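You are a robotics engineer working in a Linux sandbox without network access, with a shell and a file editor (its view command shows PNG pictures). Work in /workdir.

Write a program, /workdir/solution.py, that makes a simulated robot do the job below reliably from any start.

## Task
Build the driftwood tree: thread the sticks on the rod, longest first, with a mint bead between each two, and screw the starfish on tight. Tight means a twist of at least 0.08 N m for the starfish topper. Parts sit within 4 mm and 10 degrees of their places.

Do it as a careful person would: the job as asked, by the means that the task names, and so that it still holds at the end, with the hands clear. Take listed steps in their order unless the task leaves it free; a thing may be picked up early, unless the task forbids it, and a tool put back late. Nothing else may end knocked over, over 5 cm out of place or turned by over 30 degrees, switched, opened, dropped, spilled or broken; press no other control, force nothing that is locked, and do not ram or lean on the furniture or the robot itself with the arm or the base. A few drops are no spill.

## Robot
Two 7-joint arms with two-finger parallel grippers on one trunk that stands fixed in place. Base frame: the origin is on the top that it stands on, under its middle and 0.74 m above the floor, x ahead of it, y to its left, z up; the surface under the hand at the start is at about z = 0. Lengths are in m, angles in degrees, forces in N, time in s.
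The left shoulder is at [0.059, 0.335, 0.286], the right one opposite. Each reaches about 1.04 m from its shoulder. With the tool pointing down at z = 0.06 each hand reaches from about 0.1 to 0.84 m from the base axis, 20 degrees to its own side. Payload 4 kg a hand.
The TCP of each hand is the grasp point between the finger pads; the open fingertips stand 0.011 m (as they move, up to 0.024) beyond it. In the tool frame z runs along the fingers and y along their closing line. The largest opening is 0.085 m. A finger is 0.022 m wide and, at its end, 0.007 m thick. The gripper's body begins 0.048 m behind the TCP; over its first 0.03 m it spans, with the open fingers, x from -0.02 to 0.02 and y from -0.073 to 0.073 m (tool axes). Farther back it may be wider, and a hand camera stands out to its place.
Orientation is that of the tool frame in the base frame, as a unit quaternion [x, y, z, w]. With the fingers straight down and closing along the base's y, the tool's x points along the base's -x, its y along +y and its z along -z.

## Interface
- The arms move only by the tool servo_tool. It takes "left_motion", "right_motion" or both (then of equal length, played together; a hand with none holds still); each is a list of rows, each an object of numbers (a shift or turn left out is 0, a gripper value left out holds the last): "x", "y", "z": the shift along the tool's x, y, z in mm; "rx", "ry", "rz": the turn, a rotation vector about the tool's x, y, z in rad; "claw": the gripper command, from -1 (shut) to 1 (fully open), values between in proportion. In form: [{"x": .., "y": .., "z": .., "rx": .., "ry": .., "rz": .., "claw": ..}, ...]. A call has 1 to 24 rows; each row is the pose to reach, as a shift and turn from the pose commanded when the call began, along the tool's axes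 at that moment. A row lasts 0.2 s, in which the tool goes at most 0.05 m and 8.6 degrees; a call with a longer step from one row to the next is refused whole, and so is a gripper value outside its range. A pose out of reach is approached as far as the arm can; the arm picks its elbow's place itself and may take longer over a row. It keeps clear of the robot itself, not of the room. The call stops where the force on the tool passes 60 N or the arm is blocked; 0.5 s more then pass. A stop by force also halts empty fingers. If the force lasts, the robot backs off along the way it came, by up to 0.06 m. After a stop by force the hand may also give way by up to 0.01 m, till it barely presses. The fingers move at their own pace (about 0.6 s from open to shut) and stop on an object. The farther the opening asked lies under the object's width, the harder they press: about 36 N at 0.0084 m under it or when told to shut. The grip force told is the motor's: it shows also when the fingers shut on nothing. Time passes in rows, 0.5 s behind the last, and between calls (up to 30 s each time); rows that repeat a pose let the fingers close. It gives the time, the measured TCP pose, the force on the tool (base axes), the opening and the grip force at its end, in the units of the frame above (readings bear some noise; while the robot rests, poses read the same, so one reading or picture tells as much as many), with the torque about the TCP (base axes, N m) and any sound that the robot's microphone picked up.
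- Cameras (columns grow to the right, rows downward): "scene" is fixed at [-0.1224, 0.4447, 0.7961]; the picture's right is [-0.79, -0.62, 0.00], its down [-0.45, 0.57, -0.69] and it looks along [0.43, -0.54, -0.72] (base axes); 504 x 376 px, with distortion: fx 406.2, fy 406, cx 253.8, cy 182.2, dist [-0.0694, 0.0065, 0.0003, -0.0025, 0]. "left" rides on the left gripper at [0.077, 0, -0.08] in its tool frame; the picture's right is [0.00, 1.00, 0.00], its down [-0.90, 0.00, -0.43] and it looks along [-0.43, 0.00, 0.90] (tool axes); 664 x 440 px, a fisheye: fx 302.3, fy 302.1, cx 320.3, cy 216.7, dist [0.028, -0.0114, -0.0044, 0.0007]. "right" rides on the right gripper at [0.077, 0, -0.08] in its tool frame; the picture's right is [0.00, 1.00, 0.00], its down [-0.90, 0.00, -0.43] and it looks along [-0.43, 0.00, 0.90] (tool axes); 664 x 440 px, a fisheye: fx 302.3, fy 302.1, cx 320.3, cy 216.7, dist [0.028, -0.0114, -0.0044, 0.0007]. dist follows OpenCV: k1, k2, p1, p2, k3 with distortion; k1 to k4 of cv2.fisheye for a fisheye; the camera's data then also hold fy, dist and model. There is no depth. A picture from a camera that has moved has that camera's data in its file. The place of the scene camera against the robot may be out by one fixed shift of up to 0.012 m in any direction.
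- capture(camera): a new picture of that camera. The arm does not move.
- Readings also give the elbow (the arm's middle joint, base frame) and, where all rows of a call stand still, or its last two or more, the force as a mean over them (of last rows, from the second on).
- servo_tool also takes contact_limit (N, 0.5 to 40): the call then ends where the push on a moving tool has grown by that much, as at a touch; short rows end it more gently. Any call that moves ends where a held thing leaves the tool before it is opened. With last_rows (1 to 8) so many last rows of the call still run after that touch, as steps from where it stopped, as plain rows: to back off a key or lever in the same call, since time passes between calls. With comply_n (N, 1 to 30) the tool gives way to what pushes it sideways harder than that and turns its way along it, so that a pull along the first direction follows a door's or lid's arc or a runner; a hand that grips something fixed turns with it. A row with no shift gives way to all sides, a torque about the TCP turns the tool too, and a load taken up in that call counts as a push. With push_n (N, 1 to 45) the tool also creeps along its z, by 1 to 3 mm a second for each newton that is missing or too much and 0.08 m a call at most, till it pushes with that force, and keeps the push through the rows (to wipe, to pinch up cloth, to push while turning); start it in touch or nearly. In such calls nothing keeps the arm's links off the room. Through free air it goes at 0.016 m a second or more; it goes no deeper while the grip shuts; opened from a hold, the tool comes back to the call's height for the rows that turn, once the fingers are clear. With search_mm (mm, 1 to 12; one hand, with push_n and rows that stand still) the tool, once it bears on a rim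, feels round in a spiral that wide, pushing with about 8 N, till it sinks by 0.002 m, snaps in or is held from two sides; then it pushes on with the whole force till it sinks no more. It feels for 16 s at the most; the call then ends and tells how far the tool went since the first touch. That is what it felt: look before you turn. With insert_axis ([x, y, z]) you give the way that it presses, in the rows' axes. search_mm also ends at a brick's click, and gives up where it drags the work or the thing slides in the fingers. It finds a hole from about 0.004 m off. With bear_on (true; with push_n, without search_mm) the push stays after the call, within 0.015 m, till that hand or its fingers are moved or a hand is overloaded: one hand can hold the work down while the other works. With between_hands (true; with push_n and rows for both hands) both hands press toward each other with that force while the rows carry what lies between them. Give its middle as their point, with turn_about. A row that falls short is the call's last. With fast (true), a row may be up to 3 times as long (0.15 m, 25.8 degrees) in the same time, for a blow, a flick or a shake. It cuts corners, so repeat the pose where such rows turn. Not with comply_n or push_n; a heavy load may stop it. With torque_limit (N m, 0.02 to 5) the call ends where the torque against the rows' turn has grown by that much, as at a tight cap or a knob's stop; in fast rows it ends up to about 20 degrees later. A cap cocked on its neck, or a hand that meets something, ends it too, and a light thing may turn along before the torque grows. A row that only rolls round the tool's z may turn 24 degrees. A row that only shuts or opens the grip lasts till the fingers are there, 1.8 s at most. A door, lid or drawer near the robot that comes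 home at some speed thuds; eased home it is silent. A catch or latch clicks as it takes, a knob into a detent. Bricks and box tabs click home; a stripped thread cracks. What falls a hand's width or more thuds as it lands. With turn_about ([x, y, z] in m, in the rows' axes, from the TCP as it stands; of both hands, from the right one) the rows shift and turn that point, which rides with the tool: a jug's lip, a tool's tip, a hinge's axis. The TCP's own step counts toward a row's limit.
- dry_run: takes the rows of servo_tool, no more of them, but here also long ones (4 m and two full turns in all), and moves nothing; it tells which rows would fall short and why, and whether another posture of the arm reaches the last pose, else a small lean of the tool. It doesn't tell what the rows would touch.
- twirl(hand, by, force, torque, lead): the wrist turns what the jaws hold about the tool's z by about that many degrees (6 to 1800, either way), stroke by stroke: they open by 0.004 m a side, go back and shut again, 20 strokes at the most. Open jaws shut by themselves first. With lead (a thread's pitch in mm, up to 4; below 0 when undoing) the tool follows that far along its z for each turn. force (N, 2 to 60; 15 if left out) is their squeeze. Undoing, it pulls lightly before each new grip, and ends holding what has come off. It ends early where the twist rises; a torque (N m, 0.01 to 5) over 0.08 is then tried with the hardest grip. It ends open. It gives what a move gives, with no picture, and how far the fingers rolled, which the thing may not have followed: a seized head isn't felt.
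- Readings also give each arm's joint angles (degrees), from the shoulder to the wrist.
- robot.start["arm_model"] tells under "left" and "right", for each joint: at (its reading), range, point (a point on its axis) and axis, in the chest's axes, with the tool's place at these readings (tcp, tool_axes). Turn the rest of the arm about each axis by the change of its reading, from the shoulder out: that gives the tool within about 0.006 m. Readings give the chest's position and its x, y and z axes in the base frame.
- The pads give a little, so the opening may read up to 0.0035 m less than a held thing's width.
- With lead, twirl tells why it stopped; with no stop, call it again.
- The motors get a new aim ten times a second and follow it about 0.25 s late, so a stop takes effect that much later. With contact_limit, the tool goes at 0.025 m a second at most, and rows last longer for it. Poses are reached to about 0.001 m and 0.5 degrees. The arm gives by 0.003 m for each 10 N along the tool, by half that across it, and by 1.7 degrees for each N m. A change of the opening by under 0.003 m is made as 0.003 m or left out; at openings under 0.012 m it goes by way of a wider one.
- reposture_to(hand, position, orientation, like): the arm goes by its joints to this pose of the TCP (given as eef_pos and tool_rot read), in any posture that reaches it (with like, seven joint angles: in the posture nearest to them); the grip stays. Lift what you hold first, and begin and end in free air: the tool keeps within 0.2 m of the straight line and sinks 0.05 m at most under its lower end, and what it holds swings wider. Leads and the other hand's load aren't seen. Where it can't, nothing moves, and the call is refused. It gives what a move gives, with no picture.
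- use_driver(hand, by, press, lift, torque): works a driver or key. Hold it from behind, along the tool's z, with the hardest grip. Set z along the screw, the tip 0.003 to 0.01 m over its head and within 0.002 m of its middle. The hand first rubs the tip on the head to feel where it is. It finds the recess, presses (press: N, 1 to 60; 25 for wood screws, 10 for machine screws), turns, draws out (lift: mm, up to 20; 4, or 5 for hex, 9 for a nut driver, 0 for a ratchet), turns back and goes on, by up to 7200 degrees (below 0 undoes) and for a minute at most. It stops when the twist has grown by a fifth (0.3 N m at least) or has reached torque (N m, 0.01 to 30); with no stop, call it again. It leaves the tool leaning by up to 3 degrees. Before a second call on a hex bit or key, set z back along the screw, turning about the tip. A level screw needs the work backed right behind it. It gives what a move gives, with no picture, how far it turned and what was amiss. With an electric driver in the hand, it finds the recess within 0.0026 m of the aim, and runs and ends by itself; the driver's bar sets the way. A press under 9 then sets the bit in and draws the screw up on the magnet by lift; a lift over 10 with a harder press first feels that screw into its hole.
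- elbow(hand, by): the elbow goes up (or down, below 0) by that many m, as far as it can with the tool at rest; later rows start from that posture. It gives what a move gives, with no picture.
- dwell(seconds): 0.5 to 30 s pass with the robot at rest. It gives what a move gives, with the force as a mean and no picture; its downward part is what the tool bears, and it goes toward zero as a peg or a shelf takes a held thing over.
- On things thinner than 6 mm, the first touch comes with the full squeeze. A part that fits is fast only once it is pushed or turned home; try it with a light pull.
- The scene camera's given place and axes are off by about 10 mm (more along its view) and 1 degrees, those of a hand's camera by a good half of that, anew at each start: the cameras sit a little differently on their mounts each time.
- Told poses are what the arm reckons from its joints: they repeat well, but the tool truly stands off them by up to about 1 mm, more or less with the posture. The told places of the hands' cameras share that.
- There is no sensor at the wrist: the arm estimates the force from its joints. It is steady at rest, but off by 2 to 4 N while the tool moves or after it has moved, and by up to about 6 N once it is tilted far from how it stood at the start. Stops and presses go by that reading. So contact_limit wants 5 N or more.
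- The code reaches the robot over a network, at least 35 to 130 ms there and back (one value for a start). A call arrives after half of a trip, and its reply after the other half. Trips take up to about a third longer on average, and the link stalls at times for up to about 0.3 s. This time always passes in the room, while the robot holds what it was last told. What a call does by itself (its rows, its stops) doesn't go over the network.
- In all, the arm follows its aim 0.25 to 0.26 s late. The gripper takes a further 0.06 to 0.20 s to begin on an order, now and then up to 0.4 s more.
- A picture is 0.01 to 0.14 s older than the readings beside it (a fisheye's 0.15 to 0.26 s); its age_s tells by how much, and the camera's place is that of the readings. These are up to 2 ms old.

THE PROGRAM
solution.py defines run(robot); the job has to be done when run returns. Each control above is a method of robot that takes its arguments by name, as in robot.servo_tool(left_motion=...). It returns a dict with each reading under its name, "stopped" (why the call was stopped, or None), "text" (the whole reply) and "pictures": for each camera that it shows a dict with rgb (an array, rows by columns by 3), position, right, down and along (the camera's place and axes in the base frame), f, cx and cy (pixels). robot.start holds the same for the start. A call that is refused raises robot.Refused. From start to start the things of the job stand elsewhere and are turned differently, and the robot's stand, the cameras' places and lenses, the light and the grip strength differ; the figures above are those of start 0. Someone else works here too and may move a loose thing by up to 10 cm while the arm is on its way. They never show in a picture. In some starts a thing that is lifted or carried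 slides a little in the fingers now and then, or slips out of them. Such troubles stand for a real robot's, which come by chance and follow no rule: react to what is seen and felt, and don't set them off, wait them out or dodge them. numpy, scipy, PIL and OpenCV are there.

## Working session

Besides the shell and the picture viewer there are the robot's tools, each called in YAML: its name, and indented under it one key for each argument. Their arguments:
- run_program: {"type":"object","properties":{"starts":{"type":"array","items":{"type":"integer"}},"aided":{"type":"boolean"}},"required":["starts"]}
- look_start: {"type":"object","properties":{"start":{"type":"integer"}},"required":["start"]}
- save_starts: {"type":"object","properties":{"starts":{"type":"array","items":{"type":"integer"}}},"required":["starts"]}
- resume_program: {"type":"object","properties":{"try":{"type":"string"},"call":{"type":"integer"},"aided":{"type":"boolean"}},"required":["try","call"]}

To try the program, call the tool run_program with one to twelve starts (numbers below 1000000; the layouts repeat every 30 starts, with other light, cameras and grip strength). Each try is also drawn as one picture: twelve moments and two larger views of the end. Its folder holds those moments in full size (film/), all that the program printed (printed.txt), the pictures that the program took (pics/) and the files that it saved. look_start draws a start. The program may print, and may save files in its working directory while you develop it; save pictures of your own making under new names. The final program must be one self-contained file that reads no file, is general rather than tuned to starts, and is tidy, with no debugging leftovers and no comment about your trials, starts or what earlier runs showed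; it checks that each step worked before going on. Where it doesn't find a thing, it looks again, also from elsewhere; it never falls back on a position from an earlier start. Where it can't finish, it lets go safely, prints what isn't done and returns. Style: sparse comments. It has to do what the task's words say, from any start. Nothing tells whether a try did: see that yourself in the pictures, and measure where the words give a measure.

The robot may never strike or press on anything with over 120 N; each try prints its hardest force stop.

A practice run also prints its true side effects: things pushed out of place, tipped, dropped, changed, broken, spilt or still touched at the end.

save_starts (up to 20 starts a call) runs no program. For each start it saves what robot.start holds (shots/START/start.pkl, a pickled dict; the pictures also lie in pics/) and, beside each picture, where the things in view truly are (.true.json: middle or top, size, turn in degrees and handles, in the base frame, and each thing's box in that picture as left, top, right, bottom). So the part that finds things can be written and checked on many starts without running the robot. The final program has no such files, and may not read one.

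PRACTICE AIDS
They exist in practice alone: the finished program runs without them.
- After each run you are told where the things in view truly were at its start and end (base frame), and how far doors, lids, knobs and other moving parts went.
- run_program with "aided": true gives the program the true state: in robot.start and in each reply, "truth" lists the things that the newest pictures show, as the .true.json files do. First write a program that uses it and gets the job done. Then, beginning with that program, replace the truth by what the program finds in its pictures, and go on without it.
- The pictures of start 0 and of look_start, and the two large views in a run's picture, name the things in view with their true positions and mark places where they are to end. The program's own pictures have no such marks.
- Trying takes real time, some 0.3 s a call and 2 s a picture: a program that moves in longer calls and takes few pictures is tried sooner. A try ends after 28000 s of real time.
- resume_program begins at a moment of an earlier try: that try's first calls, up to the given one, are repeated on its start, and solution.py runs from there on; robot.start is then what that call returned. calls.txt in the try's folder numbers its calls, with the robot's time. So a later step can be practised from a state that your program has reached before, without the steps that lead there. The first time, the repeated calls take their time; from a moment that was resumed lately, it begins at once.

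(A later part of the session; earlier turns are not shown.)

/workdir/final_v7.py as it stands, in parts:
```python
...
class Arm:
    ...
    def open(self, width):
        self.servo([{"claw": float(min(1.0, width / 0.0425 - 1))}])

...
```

run_program:
  starts: [348,349,350,351,352,353,354,355,356,357,358,359]

```text
start 348: the program ran to its end; ended at 1126 s after 566 calls; force stops 0; side effects: none; picture: runs/073_start348/film.png
truly, at the start (base frame, m): driftwood stick middle [0.243, 0.245, 0.019], turned -88.0 degrees; mint barrel bead middle [0.308, -0.155, 0.02], turned -90.0 degrees; driftwood stick middle [0.187, -0.185, 0.019], turned -92.0 degrees; mint barrel bead middle [0.308, -0.21, 0.02], turned -90.0 degrees; driftwood stick middle [0.349, 0.227, 0.019], turned -90.0 degrees; mint barrel bead middle [0.308, -0.265, 0.02], turned -90.0 degrees; driftwood stick middle [0.183, 0.23, 0.019], turned -87.0 degrees; mint barrel bead middle [0.363, -0.18, 0.02], turned -90.0 degrees; driftwood stick middle [0.257, -0.196, 0.019], turned -106.0 degrees; mint barrel bead middle [0.363, -0.24, 0.02], turned -90.0 degrees; driftwood stick middle [0.301, 0.18, 0.019], turned -93.0 degrees; starfish topper middle [0.427, 0.076, 0.027], turned -100.0 degrees; driftwood tree leaflet middle [0.528, 0.03, 0.133], turned -90.0 degrees; slate tree foot middle [0.268, 0.03, 0.115], turned -90.0 degrees; driftwood project board middle [0.268, 0.03, 0.011], turned -90.0 degrees
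truly, at the end (base frame, m): driftwood stick middle [0.267, 0.03, 0.059], turned -84.0 degrees; driftwood stick middle [0.267, 0.031, 0.087], turned -116.0 degrees; driftwood stick middle [0.267, 0.031, 0.116], turned 108.0 degrees; mint barrel bead middle [0.268, 0.03, 0.131], turned -93.0 degrees; driftwood stick middle [0.269, 0.03, 0.145], turned -102.0 degrees; mint barrel bead middle [0.269, 0.03, 0.073], turned -90.0 degrees; driftwood stick middle [0.268, 0.03, 0.174], turned -65.0 degrees; driftwood stick middle [0.268, 0.03, 0.203], turned -99.0 degrees; starfish topper middle [0.268, 0.03, 0.242], turned 45.0 degrees
The tree is built and the starfish is tight.

start 349: the program ran to its end; ended at 1045 s after 501 calls; force stops 0; side effects: none; picture: runs/073_start349/film.png
truly, at the start (base frame, m): driftwood stick middle [0.243, 0.145, 0.019], turned -88.0 degrees; mint barrel bead middle [0.293, -0.255, 0.02], turned 54.0 degrees; driftwood stick middle [0.187, -0.285, 0.019], turned -92.0 degrees; mint barrel bead middle [0.308, -0.31, 0.02], turned -90.0 degrees; driftwood stick middle [0.359, 0.135, 0.019], turned -93.0 degrees; mint barrel bead middle [0.308, -0.365, 0.02], turned -90.0 degrees; driftwood stick middle [0.183, 0.13, 0.019], turned -87.0 degrees; mint barrel bead middle [0.363, -0.28, 0.02], turned -90.0 degrees; driftwood stick middle [0.248, -0.305, 0.019], turned -86.0 degrees; mint barrel bead middle [0.352, -0.33, 0.02], turned 85.0 degrees; driftwood stick middle [0.301, 0.08, 0.019], turned -93.0 degrees; starfish topper middle [0.365, -0.227, 0.044], turned -161.0 degrees; driftwood tree leaflet middle [0.52, -0.059, 0.133], turned -91.0 degrees; slate tree foot middle [0.268, -0.07, 0.115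], turned -90.0 degrees; driftwood project board middle [0.268, -0.07, 0.011], turned -90.0 degrees
truly, at the end (base frame, m): driftwood stick middle [0.268, -0.07, 0.059], turned -84.0 degrees; driftwood stick middle [0.266, -0.07, 0.087], turned -115.0 degrees; driftwood stick middle [0.267, -0.07, 0.116], turned 109.0 degrees; driftwood stick middle [0.268, -0.07, 0.145], turned -101.0 degrees; driftwood stick middle [0.269, -0.07, 0.174], turned 116.0 degrees; driftwood stick middle [0.267, -0.07, 0.203], turned -98.0 degrees; starfish topper middle [0.268, -0.07, 0.242], turned -90.0 degrees
Starting this step again, because the stick is not between the fingers.
The tree is built and the starfish is tight.

start 350: the program ran to its end; ended at 1282 s after 628 calls; force stops 0; side effects: none; picture: runs/073_start350/film.png
truly, at the start (base frame, m): driftwood stick middle [0.293, 0.245, 0.019], turned -88.0 degrees; mint barrel bead middle [0.358, -0.155, 0.02], turned -90.0 degrees; driftwood stick middle [0.237, -0.185, 0.019], turned -92.0 degrees; mint barrel bead middle [0.358, -0.21, 0.02], turned -90.0 degrees; driftwood stick middle [0.409, 0.235, 0.019], turned -93.0 degrees; mint barrel bead middle [0.358, -0.265, 0.02], turned -90.0 degrees; driftwood stick middle [0.216, 0.22, 0.019], turned 61.0 degrees; mint barrel bead middle [0.413, -0.18, 0.02], turned -90.0 degrees; driftwood stick middle [0.298, -0.205, 0.019], turned -86.0 degrees; mint barrel bead middle [0.413, -0.24, 0.02], turned -90.0 degrees; driftwood stick middle [0.348, 0.165, 0.019], turned 110.0 degrees; starfish topper middle [0.48, -0.122, 0.025], turned 79.0 degrees; driftwood tree leaflet middle [0.583, 0.026, 0.133], turned -90.0 degrees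; slate tree foot middle [0.318, 0.03, 0.115], turned -90.0 degrees; driftwood project board middle [0.318, 0.03, 0.011], turned -90.0 degrees
truly, at the end (base frame, m): driftwood stick middle [0.317, 0.03, 0.059], turned -84.0 degrees; mint barrel bead middle [0.318, 0.03, 0.102], turned -97.0 degrees; driftwood stick middle [0.317, 0.031, 0.087], turned -114.0 degrees; mint barrel bead middle [0.317, 0.029, 0.073], turned -73.0 degrees; driftwood stick middle [0.317, 0.03, 0.116], turned 110.0 degrees; mint barrel bead middle [0.318, 0.03, 0.189], turned -92.0 degrees; driftwood stick middle [0.317, 0.03, 0.145], turned 80.0 degrees; mint barrel bead middle [0.317, 0.03, 0.131], turned -90.0 degrees; driftwood stick middle [0.318, 0.03, 0.174], turned -65.0 degrees; driftwood stick middle [0.318, 0.03, 0.203], turned 83.0 degrees; starfish topper middle [0.318, 0.03, 0.242], turned 91.0 degrees
Starting this step again, because the starfish slipped out of the fingers.
The tree is built and the starfish is tight.

start 351: the program ran to its end; ended at 960 s after 457 calls; force stops 0; side effects: none; picture: runs/073_start351/film.png
truly, at the start (base frame, m): driftwood stick middle [0.243, 0.245, 0.019], turned -88.0 degrees; mint barrel bead middle [0.308, -0.155, 0.02], turned -90.0 degrees; driftwood stick middle [0.173, -0.203, 0.019], turned 91.0 degrees; mint barrel bead middle [0.308, -0.21, 0.02], turned -90.0 degrees; driftwood stick middle [0.359, 0.235, 0.019], turned -93.0 degrees; mint barrel bead middle [0.308, -0.265, 0.02], turned -90.0 degrees; driftwood stick middle [0.183, 0.23, 0.019], turned -87.0 degrees; mint barrel bead middle [0.363, -0.18, 0.02], turned -90.0 degrees; driftwood stick middle [0.248, -0.205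, 0.019], turned -86.0 degrees; mint barrel bead middle [0.363, -0.24, 0.02], turned -90.0 degrees; driftwood stick middle [0.301, 0.18, 0.019], turned -93.0 degrees; starfish topper middle [0.29, -0.085, 0.044], turned 105.0 degrees; driftwood tree leaflet middle [0.517, 0.057, 0.133], turned -89.0 degrees; slate tree foot middle [0.268, 0.03, 0.115], turned -90.0 degrees; driftwood project board middle [0.268, 0.03, 0.011], turned -90.0 degrees
truly, at the end (base frame, m): driftwood stick middle [0.268, 0.029, 0.059], turned -84.0 degrees; driftwood stick middle [0.27, 0.028, 0.087], turned 65.0 degrees; driftwood stick middle [0.267, 0.029, 0.116], turned 109.0 degrees; mint barrel bead middle [0.268, 0.029, 0.189], turned -92.0 degrees; driftwood stick middle [0.267, 0.029, 0.145], turned -101.0 degrees; mint barrel bead middle [0.269, 0.029, 0.102], turned -95.0 degrees; driftwood stick middle [0.268, 0.029, 0.174], turned -65.0 degrees; mint barrel bead middle [0.268, 0.03, 0.16], turned -90.0 degrees; driftwood stick middle [0.268, 0.03, 0.203], turned -99.0 degrees; starfish topper middle [0.268, 0.029, 0.242], turned 92.0 degrees
The tree is built and the starfish is tight.

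start 352: the program ran to its end; ended at 1049 s after 514 calls; force stops 0; side effects: none; picture: runs/073_start352/film.png
truly, at the start (base frame, m): driftwood stick middle [0.293, 0.295, 0.019], turned -88.0 degrees; mint barrel bead middle [0.342, -0.094, 0.02], turned 120.0 degrees; driftwood stick middle [0.237, -0.135, 0.019], turned -92.0 degrees; mint barrel bead middle [0.351, -0.175, 0.02], turned -122.0 degrees; driftwood stick middle [0.409, 0.285, 0.019], turned -93.0 degrees; mint barrel bead middle [0.34, -0.226, 0.02], turned 168.0 degrees; driftwood stick middle [0.24, 0.262, 0.019], turned -81.0 degrees; mint barrel bead middle [0.413, -0.13, 0.02], turned -90.0 degrees; driftwood stick middle [0.298, -0.155, 0.019], turned -86.0 degrees; mint barrel bead middle [0.413, -0.19, 0.02], turned -90.0 degrees; driftwood stick middle [0.351, 0.23, 0.019], turned -93.0 degrees; starfish topper middle [0.412, -0.009, 0.044], turned -106.0 degrees; driftwood tree leaflet middle [0.561, 0.112, 0.133], turned -90.0 degrees; slate tree foot middle [0.318, 0.08, 0.115], turned -90.0 degrees; driftwood project board middle [0.318, 0.08, 0.011], turned -90.0 degrees
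truly, at the end (base frame, m): driftwood stick middle [0.317, 0.079, 0.059], turned -84.0 degrees; mint barrel bead middle [0.318, 0.079, 0.131], turned 120.0 degrees; driftwood stick middle [0.316, 0.08, 0.087], turned -114.0 degrees; mint barrel bead middle [0.318, 0.079, 0.189], turned -123.0 degrees; driftwood stick middle [0.316, 0.079, 0.116], turned 109.0 degrees; driftwood stick middle [0.319, 0.08, 0.145], turned -101.0 degrees; driftwood stick middle [0.317, 0.08, 0.174], turned -64.0 degrees; driftwood stick middle [0.317, 0.08, 0.203], turned -98.0 degrees; starfish topper middle [0.318, 0.079, 0.242], turned 90.0 degrees
The tree is built and the starfish is tight.

start 353: the program ran to its end; ended at 1110 s after 543 calls; force stops 0; side effects: none; picture: runs/073_start353/film.png
truly, at the start (base frame, m): driftwood stick middle [0.243, 0.295, 0.019], turned -88.0 degrees; mint barrel bead middle [0.308, -0.105, 0.02], turned -90.0 degrees; driftwood stick middle [0.187, -0.135, 0.019], turned -92.0 degrees; mint barrel bead middle [0.308, -0.16, 0.02], turned -90.0 degrees; driftwood stick middle [0.359, 0.285, 0.019], turned -93.0 degrees; mint barrel bead middle [0.308, -0.215, 0.02], turned -90.0 degrees; driftwood stick middle [0.183, 0.28, 0.019], turned -87.0 degrees; mint barrel bead middle [0.363, -0.13, 0.02], turned -90.0 degrees; driftwood stick middle [0.248, -0.155, 0.019], turned -86.0 degrees; mint barrel bead middle [0.363, -0.19, 0.02], turned -90.0 degrees; driftwood stick middle [0.301, 0.23, 0.019], turned -93.0 degrees; starfish topper middle [0.391, 0.038, 0.044], turned -116.0 degrees; driftwood tree leaflet middle [0.531, 0.11, 0.133], turned -91.0 degrees; slate tree foot middle [0.268, 0.08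, 0.115], turned -90.0 degrees; driftwood project board middle [0.268, 0.08, 0.011], turned -90.0 degrees
truly, at the end (base frame, m): driftwood stick middle [0.267, 0.079, 0.059], turned -84.0 degrees; driftwood stick middle [0.266, 0.081, 0.087], turned -115.0 degrees; mint barrel bead middle [0.268, 0.08, 0.131], turned -94.0 degrees; driftwood stick middle [0.266, 0.079, 0.116], turned 109.0 degrees; mint barrel bead middle [0.267, 0.079, 0.189], turned -96.0 degrees; driftwood stick middle [0.268, 0.079, 0.145], turned -101.0 degrees; mint barrel bead middle [0.267, 0.08, 0.102], turned -89.0 degrees; driftwood stick middle [0.268, 0.08, 0.174], turned -65.0 degrees; mint barrel bead middle [0.268, 0.079, 0.16], turned -80.0 degrees; driftwood stick middle [0.268, 0.079, 0.203], turned -97.0 degrees; starfish topper middle [0.267, 0.08, 0.242], turned -89.0 degrees
Starting this step again, because the fingers met something beside the stick.
Starting this step again, because the stick slipped out of the fingers.
The tree is built and the starfish is tight.

start 354: the program ran to its end; ended at 883 s after 408 calls; force stops 0; side effects: none; picture: runs/073_start354/film.png
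truly, at the start (base frame, m): driftwood stick middle [0.293, 0.195, 0.019], turned -88.0 degrees; mint barrel bead middle [0.358, -0.205, 0.02], turned -90.0 degrees; driftwood stick middle [0.237, -0.235, 0.019], turned -92.0 degrees; mint barrel bead middle [0.358, -0.26, 0.02], turned -90.0 degrees; driftwood stick middle [0.409, 0.185, 0.019], turned -93.0 degrees; mint barrel bead middle [0.358, -0.315, 0.02], turned -90.0 degrees; driftwood stick middle [0.233, 0.18, 0.019], turned -87.0 degrees; mint barrel bead middle [0.429, -0.235, 0.02], turned 113.0 degrees; driftwood stick middle [0.298, -0.255, 0.019], turned -86.0 degrees; mint barrel bead middle [0.413, -0.29, 0.02], turned -90.0 degrees; driftwood stick middle [0.351, 0.13, 0.019], turned -93.0 degrees; starfish topper middle [0.413, -0.083, 0.044], turned -142.0 degrees; driftwood tree leaflet middle [0.585, -0.037, 0.133], turned -90.0 degrees; slate tree foot middle [0.318, -0.02, 0.115], turned -90.0 degrees; driftwood project board middle [0.318, -0.02, 0.011], turned -90.0 degrees
truly, at the end (base frame, m): driftwood stick middle [0.317, -0.02, 0.059], turned -84.0 degrees; mint barrel bead middle [0.318, -0.019, 0.073], turned -90.0 degrees; driftwood stick middle [0.317, -0.02, 0.087], turned -116.0 degrees; mint barrel bead middle [0.318, -0.02, 0.102], turned -90.0 degrees; driftwood stick middle [0.32, -0.019, 0.116], turned -71.0 degrees; mint barrel bead middle [0.318, -0.02, 0.189], turned -92.0 degrees; driftwood stick middle [0.318, -0.02, 0.145], turned -101.0 degrees; mint barrel bead middle [0.318, -0.02, 0.131], turned 114.0 degrees; driftwood stick middle [0.318, -0.02, 0.174], turned -65.0 degrees; mint barrel bead middle [0.318, -0.02, 0.16], turned -90.0 degrees; driftwood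 stick middle [0.319, -0.02, 0.203], turned -98.0 degrees; starfish topper middle [0.318, -0.02, 0.242], turned -90.0 degrees
The tree is built and the starfish is tight.

start 355: the program ran to its end; ended at 1037 s after 532 calls; force stops 0; side effects: none; picture: runs/073_start355/film.png
truly, at the start (base frame, m): driftwood stick middle [0.243, 0.245, 0.019], turned -88.0 degrees; mint barrel bead middle [0.308, -0.155, 0.02], turned -90.0 degrees; driftwood stick middle [0.187, -0.185, 0.019], turned -92.0 degrees; mint barrel bead middle [0.308, -0.21, 0.02], turned -90.0 degrees; driftwood stick middle [0.373, 0.215, 0.019], turned -72.0 degrees; mint barrel bead middle [0.308, -0.265, 0.02], turned -90.0 degrees; driftwood stick middle [0.164, 0.237, 0.019], turned -122.0 degrees; mint barrel bead middle [0.363, -0.18, 0.02], turned -90.0 degrees; driftwood stick middle [0.248, -0.205, 0.019], turned -86.0 degrees; mint barrel bead middle [0.363, -0.24, 0.02], turned -90.0 degrees; driftwood stick middle [0.301, 0.18, 0.019], turned -93.0 degrees; starfish topper middle [0.369, -0.044, 0.044], turned 89.0 degrees; driftwood tree leaflet middle [0.529, 0.002, 0.133], turned -90.0 degrees; slate tree foot middle [0.268, 0.03, 0.115], turned -90.0 degrees; driftwood project board middle [0.268, 0.03, 0.011], turned -90.0 degrees
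truly, at the end (base frame, m): driftwood stick middle [0.268, 0.03, 0.059], turned -84.0 degrees; mint barrel bead middle [0.268, 0.029, 0.073], turned -95.0 degrees; driftwood stick middle [0.267, 0.03, 0.087], turned -116.0 degrees; driftwood stick middle [0.27, 0.03, 0.116], turned -72.0 degrees; driftwood stick middle [0.269, 0.03, 0.145], turned 78.0 degrees; driftwood stick middle [0.269, 0.03, 0.174], turned -64.0 degrees; mint barrel bead middle [0.268, 0.03, 0.16], turned -82.0 degrees; driftwood stick middle [0.268, 0.029, 0.203], turned -98.0 degrees; starfish topper middle [0.268, 0.03, 0.242], turned 90.0 degrees
Starting this step again, because the bead slipped out of the fingers.
The tree is built and the starfish is tight.

start 356: the program ran to its end; ended at 956 s after 495 calls; force stops 0; side effects: none; picture: runs/073_start356/film.png
truly, at the start (base frame, m): driftwood stick middle [0.293, 0.245, 0.019], turned -88.0 degrees; mint barrel bead middle [0.358, -0.155, 0.02], turned -90.0 degrees; driftwood stick middle [0.237, -0.185, 0.019], turned -92.0 degrees; mint barrel bead middle [0.358, -0.21, 0.02], turned -90.0 degrees; driftwood stick middle [0.422, 0.212, 0.019], turned 91.0 degrees; mint barrel bead middle [0.358, -0.265, 0.02], turned -90.0 degrees; driftwood stick middle [0.233, 0.23, 0.019], turned -87.0 degrees; mint barrel bead middle [0.413, -0.18, 0.02], turned -90.0 degrees; driftwood stick middle [0.298, -0.205, 0.019], turned -86.0 degrees; mint barrel bead middle [0.412, -0.226, 0.02], turned -98.0 degrees; driftwood stick middle [0.351, 0.18, 0.019], turned -93.0 degrees; starfish topper middle [0.424, -0.011, 0.044], turned 29.0 degrees; driftwood tree leaflet middle [0.581, 0.088, 0.133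], turned -89.0 degrees; slate tree foot middle [0.318, 0.03, 0.115], turned -90.0 degrees; driftwood project board middle [0.318, 0.03, 0.011], turned -90.0 degrees
truly, at the end (base frame, m): driftwood stick middle [0.318, 0.03, 0.059], turned -84.0 degrees; mint barrel bead middle [0.318, 0.03, 0.073], turned -98.0 degrees; driftwood stick middle [0.317, 0.031, 0.087], turned -115.0 degrees; mint barrel bead middle [0.319, 0.03, 0.131], turned -89.0 degrees; driftwood stick middle [0.318, 0.03, 0.116], turned 111.0 degrees; driftwood stick middle [0.318, 0.03, 0.145], turned -101.0 degrees; mint barrel bead middle [0.318, 0.03, 0.189], turned -92.0 degrees; driftwood stick middle [0.318, 0.03, 0.174], turned -64.0 degrees; driftwood stick middle [0.319, 0.03, 0.203], turned -98.0 degrees; starfish topper middle [0.318, 0.03, 0.242], turned 93.0 degrees
Starting this step again, because the stick slipped out of the fingers.
Starting this step again, because the stick slipped out of the fingers.
The tree is built and the starfish is tight.

start 357: the program ran to its end; ended at 1062 s after 512 calls; force stops 0; side effects: none; picture: runs/073_start357/film.png
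truly, at the start (base frame, m): driftwood stick middle [0.343, 0.345, 0.019], turned -88.0 degrees; mint barrel bead middle [0.399, -0.053, 0.02], turned -69.0 degrees; driftwood stick middle [0.287, -0.085, 0.019], turned -92.0 degrees; mint barrel bead middle [0.408, -0.11, 0.02], turned -90.0 degrees; driftwood stick middle [0.459, 0.335, 0.019], turned -93.0 degrees; mint barrel bead middle [0.408, -0.165, 0.02], turned -90.0 degrees; driftwood stick middle [0.283, 0.33, 0.019], turned -87.0 degrees; mint barrel bead middle [0.463, -0.08, 0.02], turned -90.0 degrees; driftwood stick middle [0.348, -0.105, 0.019], turned -86.0 degrees; mint barrel bead middle [0.463, -0.14, 0.02], turned -90.0 degrees; driftwood stick middle [0.401, 0.28, 0.019], turned -93.0 degrees; starfish topper middle [0.377, 0.013, 0.044], turned 79.0 degrees; slate tree foot middle [0.368, 0.13, 0.115], turned -90.0 degrees; driftwood project board middle [0.368, 0.13, 0.011], turned -90.0 degrees; driftwood tree leaflet middle [0.625, 0.15, 0.133], turned -88.0 degrees
truly, at the end (base frame, m): driftwood stick middle [0.368, 0.13, 0.059], turned -83.0 degrees; driftwood stick middle [0.367, 0.13, 0.087], turned -116.0 degrees; driftwood stick middle [0.37, 0.131, 0.116], turned -71.0 degrees; mint barrel bead middle [0.369, 0.13, 0.189], turned -95.0 degrees; driftwood stick middle [0.368, 0.131, 0.145], turned -101.0 degrees; driftwood stick middle [0.368, 0.13, 0.174], turned -63.0 degrees; driftwood stick middle [0.368, 0.13, 0.203], turned -98.0 degrees; starfish topper middle [0.368, 0.13, 0.242], turned 92.0 degrees
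The tree is built and the starfish is tight.

start 358: the program ran to its end; ended at 939 s after 464 calls; force stops 0; side effects: none; picture: runs/073_start358/film.png
truly, at the start (base frame, m): driftwood stick middle [0.243, 0.245, 0.019], turned -88.0 degrees; mint barrel bead middle [0.326, -0.137, 0.02], turned 75.0 degrees; driftwood stick middle [0.187, -0.185, 0.019], turned -92.0 degrees; mint barrel bead middle [0.308, -0.21, 0.02], turned -90.0 degrees; driftwood stick middle [0.359, 0.235, 0.019], turned -93.0 degrees; mint barrel bead middle [0.308, -0.265, 0.02], turned -90.0 degrees; driftwood stick middle [0.183, 0.23, 0.019], turned -87.0 degrees; mint barrel bead middle [0.363, -0.18, 0.02], turned -90.0 degrees; driftwood stick middle [0.248, -0.205, 0.019], turned -86.0 degrees; mint barrel bead middle [0.363, -0.24, 0.02], turned -90.0 degrees; driftwood stick middle [0.301, 0.18, 0.019], turned -93.0 degrees; starfish topper middle [0.283, -0.08, 0.044], turned 176.0 degrees; driftwood tree leaflet middle [0.518, 0.003, 0.133], turned -88.0 degrees; slate tree foot middle [0.268, 0.03, 0.115], turned -90.0 degrees; driftwood project board middle [0.268, 0.03, 0.011], turned -90.0 degrees
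truly, at the end (base frame, m): driftwood stick middle [0.268, 0.03, 0.059], turned -84.0 degrees; driftwood stick middle [0.267, 0.031, 0.087], turned -116.0 degrees; driftwood stick middle [0.268, 0.029, 0.116], turned 109.0 degrees; mint barrel bead middle [0.268, 0.03, 0.189], turned -94.0 degrees; driftwood stick middle [0.268, 0.029, 0.145], turned -101.0 degrees; driftwood stick middle [0.269, 0.03, 0.174], turned -65.0 degrees; driftwood stick middle [0.268, 0.03, 0.203], turned -97.0 degrees; starfish topper middle [0.268, 0.03, 0.242], turned -90.0 degrees
The tree is built and the starfish is tight.

start 359: the program ran to its end; ended at 1040 s after 510 calls; force stops 0; side effects: none; picture: runs/073_start359/film.png
truly, at the start (base frame, m): driftwood stick middle [0.243, 0.295, 0.019], turned -88.0 degrees; mint barrel bead middle [0.291, -0.092, 0.02], turned 167.0 degrees; driftwood stick middle [0.187, -0.135, 0.019], turned -92.0 degrees; mint barrel bead middle [0.308, -0.16, 0.02], turned -90.0 degrees; driftwood stick middle [0.359, 0.285, 0.019], turned -93.0 degrees; mint barrel bead middle [0.308, -0.215, 0.02], turned -90.0 degrees; driftwood stick middle [0.183, 0.28, 0.019], turned -87.0 degrees; mint barrel bead middle [0.363, -0.13, 0.02], turned -90.0 degrees; driftwood stick middle [0.248, -0.155, 0.019], turned -86.0 degrees; mint barrel bead middle [0.363, -0.19, 0.02], turned -90.0 degrees; driftwood stick middle [0.301, 0.23, 0.019], turned -93.0 degrees; starfish topper middle [0.392, -0.049, 0.044], turned -104.0 degrees; driftwood tree leaflet middle [0.528, 0.08, 0.133], turned -90.0 degrees; slate tree foot middle [0.268, 0.08, 0.115], turned -90.0 degrees; driftwood project board middle [0.268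, 0.08, 0.011], turned -90.0 degrees
truly, at the end (base frame, m): driftwood stick middle [0.268, 0.079, 0.059], turned -84.0 degrees; driftwood stick middle [0.268, 0.08, 0.087], turned -115.0 degrees; driftwood stick middle [0.267, 0.08, 0.116], turned 109.0 degrees; mint barrel bead middle [0.268, 0.08, 0.189], turned -92.0 degrees; driftwood stick middle [0.268, 0.08, 0.145], turned 79.0 degrees; driftwood stick middle [0.269, 0.08, 0.174], turned -64.0 degrees; driftwood stick middle [0.268, 0.08, 0.203], turned -98.0 degrees; starfish topper middle [0.268, 0.08, 0.242], turned 93.0 degrees
Starting this step again, because the stick is not between the fingers.
The tree is built and the starfish is tight.
```

```bash
cd /workdir; for s in 348 351 358; do echo == $s; tail -95 runs/073_start$s/calls.txt | awk 'NR>1{printf "%s:%.1f%s ", $1, $2-p, ($4=="servo_tool"?"":"("substr($4,1,3)")")} {p=$2}'; echo; done; ls runs/073_start348/pics | grep png | tail -12 | tr '\n' ' '
```

```text
== 348
473:0.7 474:0.6(cap) 475:1.2 476:1.6 477:0.7 478:0.6(cap) 479:1.8 480:1.8 481:0.8 482:0.5(cap) 483:1.4 484:0.8 485:0.6(cap) 486:4.2 487:2.0 488:1.7 489:1.0 490:1.1 491:1.3 492:1.4 493:0.5(cap) 494:2.7 495:1.6 496:1.3 497:0.6(cap) 498:1.4 499:1.5 500:2.0 501:2.0 502:0.7 503:1.0 504:5.0 505:5.0 506:2.9 507:0.7 508:1.0 509:3.4 510:2.0 511:4.2 512:2.2 513:5.4 514:2.0 515:5.3 516:1.4 517:5.3 518:1.6 519:5.4 520:1.6 521:5.4 522:1.5 523:5.8 524:1.4 525:5.3 526:1.7 527:5.3 528:1.4 529:5.4 530:1.5 531:6.8 532:1.3 533:5.4 534:1.6 535:6.5 536:1.4 537:5.5 538:1.5 539:7.0 540:1.2 541:5.3 542:1.6 543:5.4 544:1.3 545:5.5 546:1.8 547:5.4 548:1.4 549:5.4 550:1.5 551:5.5 552:1.4 553:5.3 554:1.6 555:2.6 556:5.7 557:4.2 558:1.0 559:1.3 560:1.2 561:1.4(rep) 562:1.4 563:1.5 564:1.8(rep) 565:2.1 566:1.5(rep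) 
== 351
364:0.6(cap) 365:1.3 366:1.6 367:0.8 368:0.7(cap) 369:1.8 370:1.9 371:0.8 372:0.6(cap) 373:1.5 374:0.8 375:0.6(cap) 376:4.9 377:1.2 378:1.3 379:1.4 380:2.0 381:0.7(cap) 382:2.6 383:1.5 384:1.4 385:0.6(cap) 386:1.2 387:1.7 388:1.8(rep) 389:2.3 390:2.1 391:0.8 392:1.0 393:5.2 394:5.1 395:2.9 396:0.8 397:1.0 398:3.5 399:1.5 400:1.4 401:1.4 402:5.4 403:1.7 404:5.4 405:1.4 406:5.4 407:1.7 408:5.9 409:1.4 410:5.5 411:1.6 412:5.8 413:1.4 414:5.5 415:1.6 416:5.4 417:1.4 418:5.4 419:1.7 420:5.9 421:1.4 422:5.7 423:1.8 424:5.4 425:1.5 426:5.4 427:1.6 428:5.4 429:1.5 430:5.4 431:1.6 432:5.4 433:1.5 434:5.4 435:2.0 436:5.4 437:1.4 438:5.5 439:1.7 440:5.4 441:1.2 442:5.4 443:1.6 444:7.8 445:1.3 446:5.4 447:1.8 448:4.3 449:3.4 450:1.4 451:1.4 452:1.7(rep) 453:1.8 454:1.5 455:1.9(rep) 456:1.8 457:1.5(rep) 
== 358
371:0.6(cap) 372:1.9 373:1.8 374:0.8 375:0.6(cap) 376:1.4 377:0.8 378:0.6(cap) 379:4.6 380:1.4 381:1.2 382:1.4 383:2.0 384:0.6(cap) 385:2.6 386:1.4 387:1.4 388:0.6(cap) 389:1.4 390:1.6 391:1.8(rep) 392:2.2 393:2.0 394:0.8 395:1.2 396:5.2 397:5.0 398:3.0 399:0.7 400:1.1 401:3.3 402:1.2 403:1.4 404:1.4 405:5.4 406:1.8 407:2.2 408:5.4 409:2.6 410:1.4 411:5.4 412:1.6 413:5.4 414:1.4 415:5.4 416:1.6 417:5.4 418:1.4 419:5.4 420:1.6 421:5.4 422:1.4 423:5.4 424:1.8 425:5.4 426:1.3 427:5.4 428:1.8 429:5.7 430:1.4 431:5.4 432:1.8 433:6.0 434:1.4 435:5.5 436:1.6 437:5.4 438:1.4 439:5.5 440:1.6 441:2.5 442:5.4 443:2.4 444:1.4 445:5.4 446:1.6 447:5.8 448:1.4 449:5.4 450:1.6 451:5.4 452:1.4 453:5.4 454:1.8 455:3.8 456:2.8 457:1.6 458:1.2 459:1.6(rep) 460:1.5 461:2.2 462:2.4(rep) 463:1.7 464:2.2(rep) 
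478_right.png 482_right.png 498_right.png 502_right.png 517_right.png 520_right.png 524_right.png 528_right.png 532_right.png 535_right.png 543_left.png 547_left.png 
```

View /workdir/runs/073_start348/film.png

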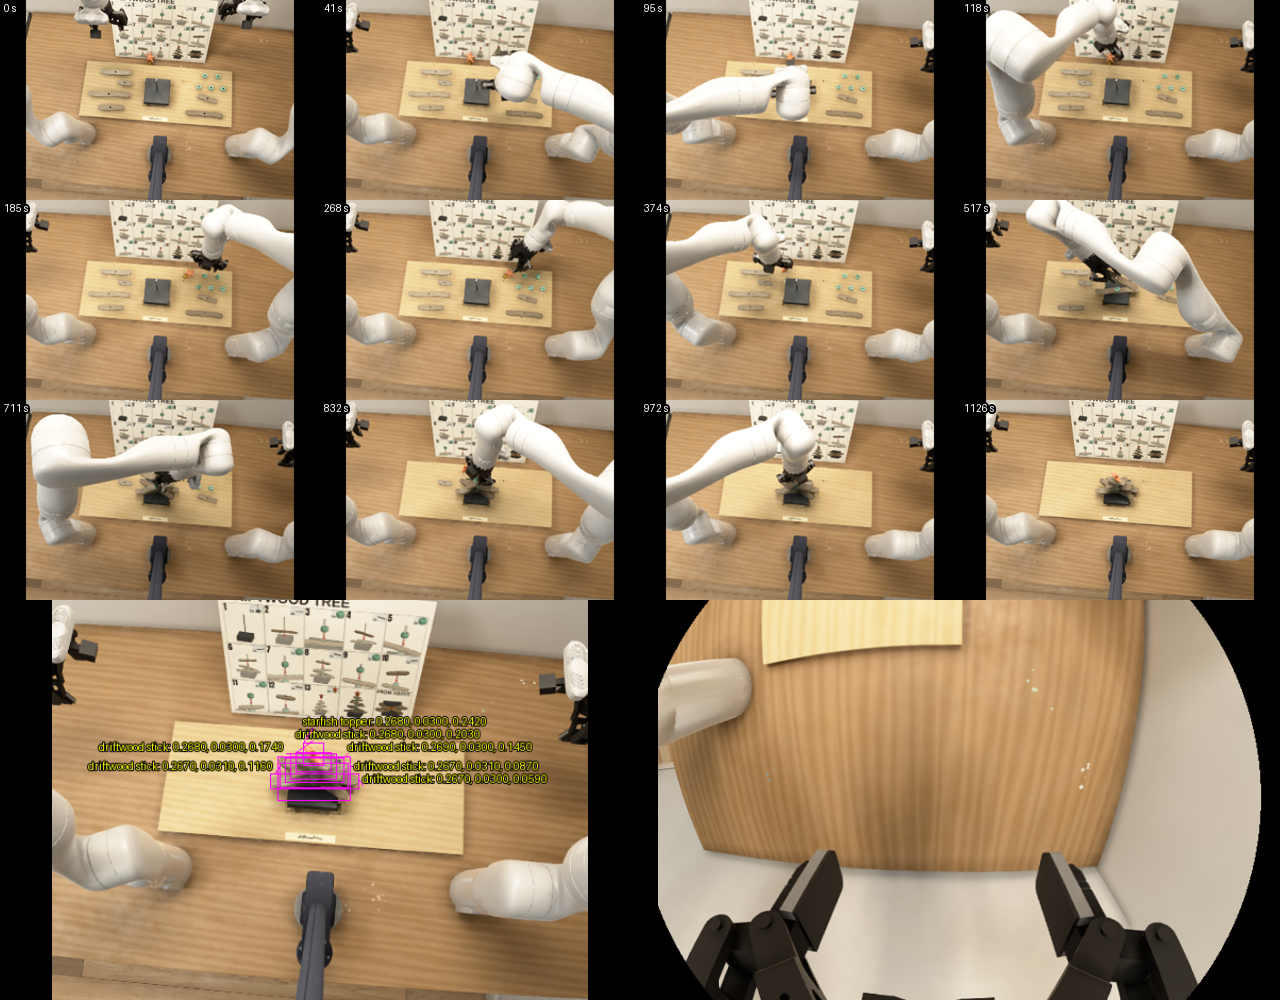

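```bash
cd /workdir && cat > solution.py <<'EOF'
import numpy as np
def run(robot):
    def say(s):
        print(s["stopped"], s["left_torque"], s["left_width"], [l for l in s["text"].split("\n") if l.startswith("heard")],
              [(t["centre"], t["yaw"], t["tilt"]) for t in robot.capture(camera="left").get("truth", []) if "star" in t["name"]])
    say(robot.start)
    say(robot.dwell(seconds=1))
    say(robot.servo_tool(left_motion=[{"claw": 0.8}] * 3))
EOF
```

```text
(no output)
```

resume_program:
  try: "073_start348"
  call: 558
  aided: true

```text
start 348: the program ran to its end; ended at 1118 s after 5 calls; force stops 0; side effects: none; picture: runs/074_start348/film.png
truly, at the start (base frame, m): driftwood stick middle [0.243, 0.245, 0.019], turned -88.0 degrees; mint barrel bead middle [0.308, -0.155, 0.02], turned -90.0 degrees; driftwood stick middle [0.187, -0.185, 0.019], turned -92.0 degrees; mint barrel bead middle [0.308, -0.21, 0.02], turned -90.0 degrees; driftwood stick middle [0.349, 0.227, 0.019], turned -90.0 degrees; mint barrel bead middle [0.308, -0.265, 0.02], turned -90.0 degrees; driftwood stick middle [0.183, 0.23, 0.019], turned -87.0 degrees; mint barrel bead middle [0.363, -0.18, 0.02], turned -90.0 degrees; driftwood stick middle [0.257, -0.196, 0.019], turned -106.0 degrees; mint barrel bead middle [0.363, -0.24, 0.02], turned -90.0 degrees; driftwood stick middle [0.301, 0.18, 0.019], turned -93.0 degrees; starfish topper middle [0.427, 0.076, 0.027], turned -100.0 degrees; driftwood tree leaflet middle [0.528, 0.03, 0.133], turned -90.0 degrees; slate tree foot middle [0.268, 0.03, 0.115], turned -90.0 degrees; driftwood project board middle [0.268, 0.03, 0.011], turned -90.0 degrees
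truly, at the end (base frame, m): driftwood stick middle [0.267, 0.03, 0.059], turned -84.0 degrees; mint barrel bead middle [0.268, 0.031, 0.189], turned -92.0 degrees; driftwood stick middle [0.267, 0.031, 0.087], turned -116.0 degrees; mint barrel bead middle [0.268, 0.03, 0.16], turned -91.0 degrees; driftwood stick middle [0.267, 0.031, 0.116], turned 108.0 degrees; mint barrel bead middle [0.268, 0.03, 0.131], turned -93.0 degrees; driftwood stick middle [0.269, 0.03, 0.145], turned -102.0 degrees; driftwood stick middle [0.268, 0.03, 0.174], turned -65.0 degrees; mint barrel bead middle [0.268, 0.03, 0.102], turned -94.0 degrees; driftwood stick middle [0.268, 0.03, 0.203], turned -99.0 degrees; starfish topper middle [0.268, 0.03, 0.242], turned 45.0 degrees; slate tree foot middle [0.268, 0.03, 0.115], turned -91.0 degrees; driftwood project board middle [0.268, 0.03, 0.011], turned -90.0 degrees; driftwood tree leaflet middle [0.528, 0.03, 0.133], turned -90.0 degrees
stopped in row 2 (left hand): the torque grew by the amount asked; the commanded pose is now the measured one [0.03, 0.3, 0.1] 0.0164 [] [([0.268, 0.03, 0.242], 45.0, 0)]
None [0.04, 0.28, 0.08] 0.0164 [] [([0.268, 0.03, 0.242], 45.0, 0)]
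None [0.03, 0.41, 0.01] 0.0768 [] [([0.268, 0.03, 0.242], 45.0, 0)]
```

```bash
cd /workdir && cp final_v7.py solution.py && cmp solution.py runs/073_start348/solution.py && echo restored
```

```text
restored
```

```bash
cd /workdir && cat > solution.py <<'EOF'
import numpy as np
def run(robot):
    def say(s):
        print(s["stopped"], s["left_torque"], s["left_width"], [l for l in s["text"].split("\n") if l.startswith("heard")],
              [(t["centre"], t["yaw"], t["tilt"]) for t in robot.capture(camera="left").get("truth", []) if "star" in t["name"]])
    for _ in range(3):
        say(robot.servo_tool(left_motion=[{"rz": np.radians(a)} for a in (2, 4, 6, 6, 6)]))
EOF
```

```text
(no output)
```

resume_program:
  try: "073_start348"
  call: 558
  aided: true

```text
start 348: the program ran to its end; ended at 1119 s after 6 calls; force stops 0; side effects: dt star is still touched; picture: runs/075_start348/film.png
truly, at the start (base frame, m): driftwood stick middle [0.243, 0.245, 0.019], turned -88.0 degrees; mint barrel bead middle [0.308, -0.155, 0.02], turned -90.0 degrees; driftwood stick middle [0.187, -0.185, 0.019], turned -92.0 degrees; mint barrel bead middle [0.308, -0.21, 0.02], turned -90.0 degrees; driftwood stick middle [0.349, 0.227, 0.019], turned -90.0 degrees; mint barrel bead middle [0.308, -0.265, 0.02], turned -90.0 degrees; driftwood stick middle [0.183, 0.23, 0.019], turned -87.0 degrees; mint barrel bead middle [0.363, -0.18, 0.02], turned -90.0 degrees; driftwood stick middle [0.257, -0.196, 0.019], turned -106.0 degrees; mint barrel bead middle [0.363, -0.24, 0.02], turned -90.0 degrees; driftwood stick middle [0.301, 0.18, 0.019], turned -93.0 degrees; starfish topper middle [0.427, 0.076, 0.027], turned -100.0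 degrees; driftwood tree leaflet middle [0.528, 0.03, 0.133], turned -90.0 degrees; slate tree foot middle [0.268, 0.03, 0.115], turned -90.0 degrees; driftwood project board middle [0.268, 0.03, 0.011], turned -90.0 degrees
truly, at the end (base frame, m): driftwood stick middle [0.267, 0.03, 0.059], turned -84.0 degrees; mint barrel bead middle [0.268, 0.031, 0.189], turned -92.0 degrees; driftwood stick middle [0.267, 0.031, 0.087], turned -116.0 degrees; mint barrel bead middle [0.268, 0.03, 0.16], turned -92.0 degrees; driftwood stick middle [0.267, 0.031, 0.116], turned 108.0 degrees; mint barrel bead middle [0.268, 0.03, 0.131], turned -94.0 degrees; driftwood stick middle [0.269, 0.03, 0.145], turned -103.0 degrees; driftwood stick middle [0.268, 0.03, 0.174], turned -66.0 degrees; mint barrel bead middle [0.268, 0.03, 0.102], turned -94.0 degrees; driftwood stick middle [0.268, 0.03, 0.203], turned -100.0 degrees; starfish topper middle [0.268, 0.03, 0.242], turned 38.0 degrees; slate tree foot middle [0.268, 0.03, 0.115], turned -91.0 degrees; driftwood project board middle [0.268, 0.03, 0.011], turned -90.0 degrees; driftwood tree leaflet middle [0.528, 0.03, 0.133], turned -90.0 degrees
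None [-0.3, 0.11, 1.03] 0.0172 [] [([0.268, 0.03, 0.242], 43.0, 0)]
None [0.18, 0.35, 0.68] 0.018 [] [([0.268, 0.03, 0.242], 39.0, 0)]
None [-0.3, 0.66, 0.86] 0.02 [] [([0.268, 0.03, 0.242], 38.0, 0)]
```

```bash
cd /workdir && cp final_v7.py solution.py && cmp solution.py runs/073_start348/solution.py && echo restored; python3 -c "
from PIL import Image, ImageDraw
import glob
W=Image.new('RGB',(1600,1050))
for k,s in enumerate(range(348,360)):
    im=Image.open(sorted(glob.glob(f'runs/073_start{s}/film/*.png'))[-1]).convert('RGB')
    im=im.crop((170,70,490,350)).resize((400,350),Image.LANCZOS); ImageDraw.Draw(im).text((4,4),str(s),fill='red')
    W.paste(im,(400*(k%4),350*(k//4)))
W.save('view/ends.png')"
```

```text
restored
```

View /workdir/view/ends.png

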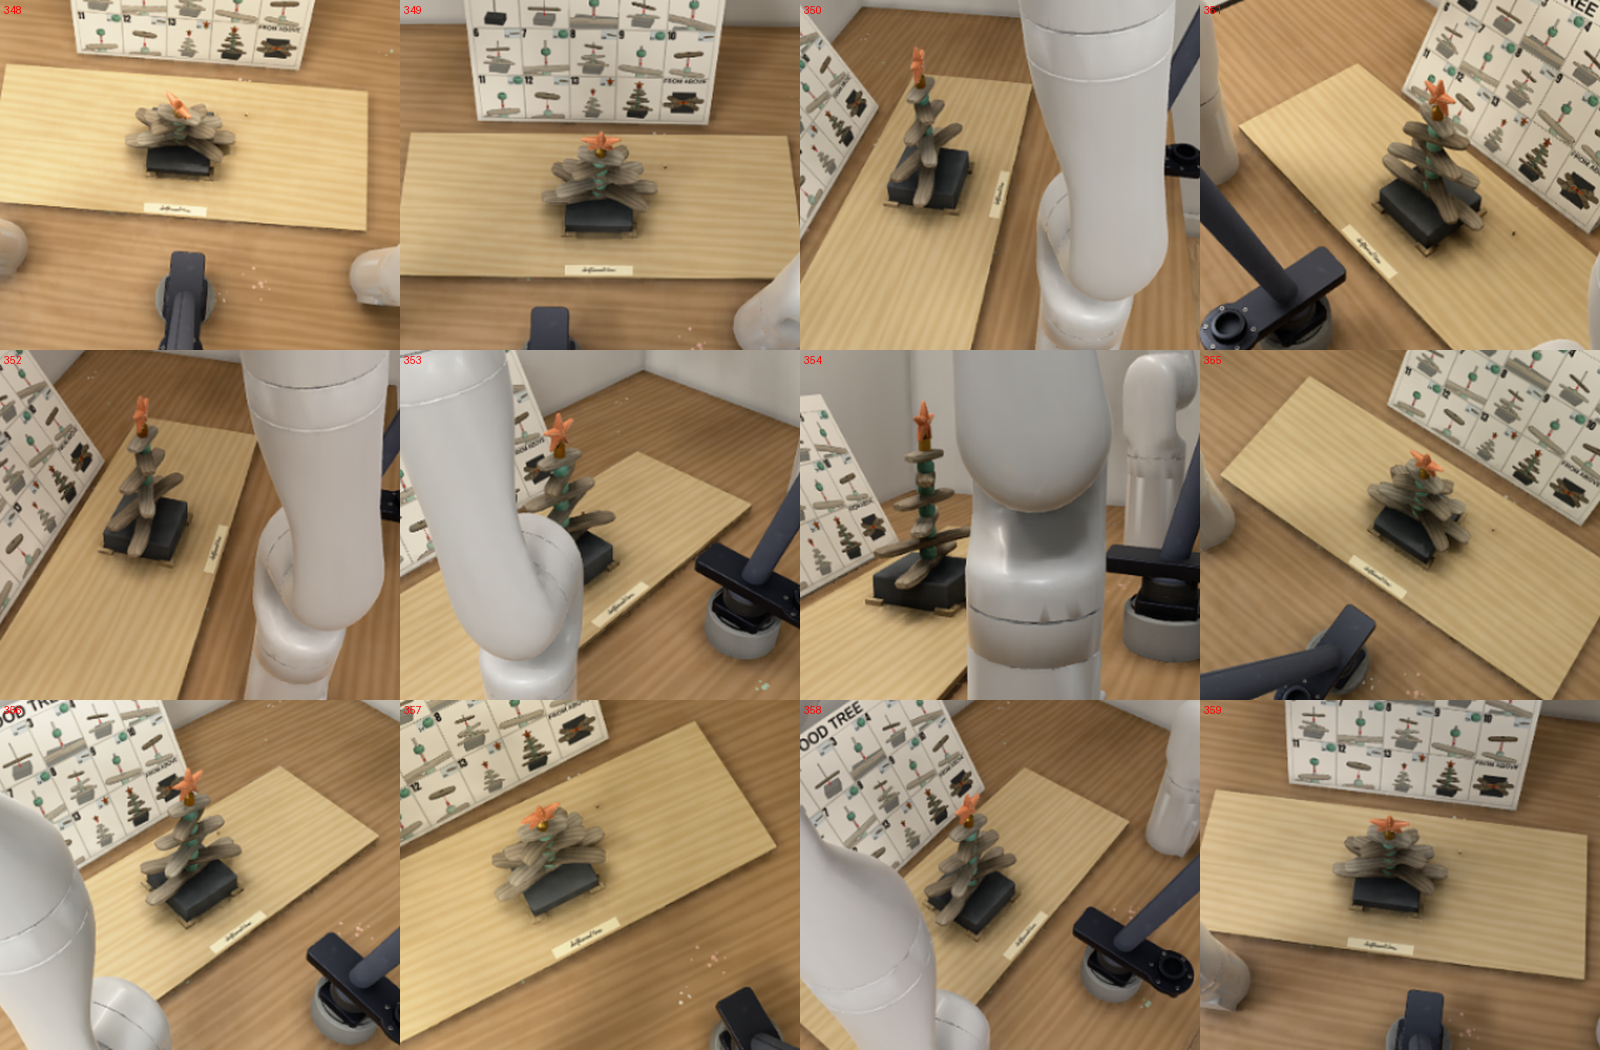

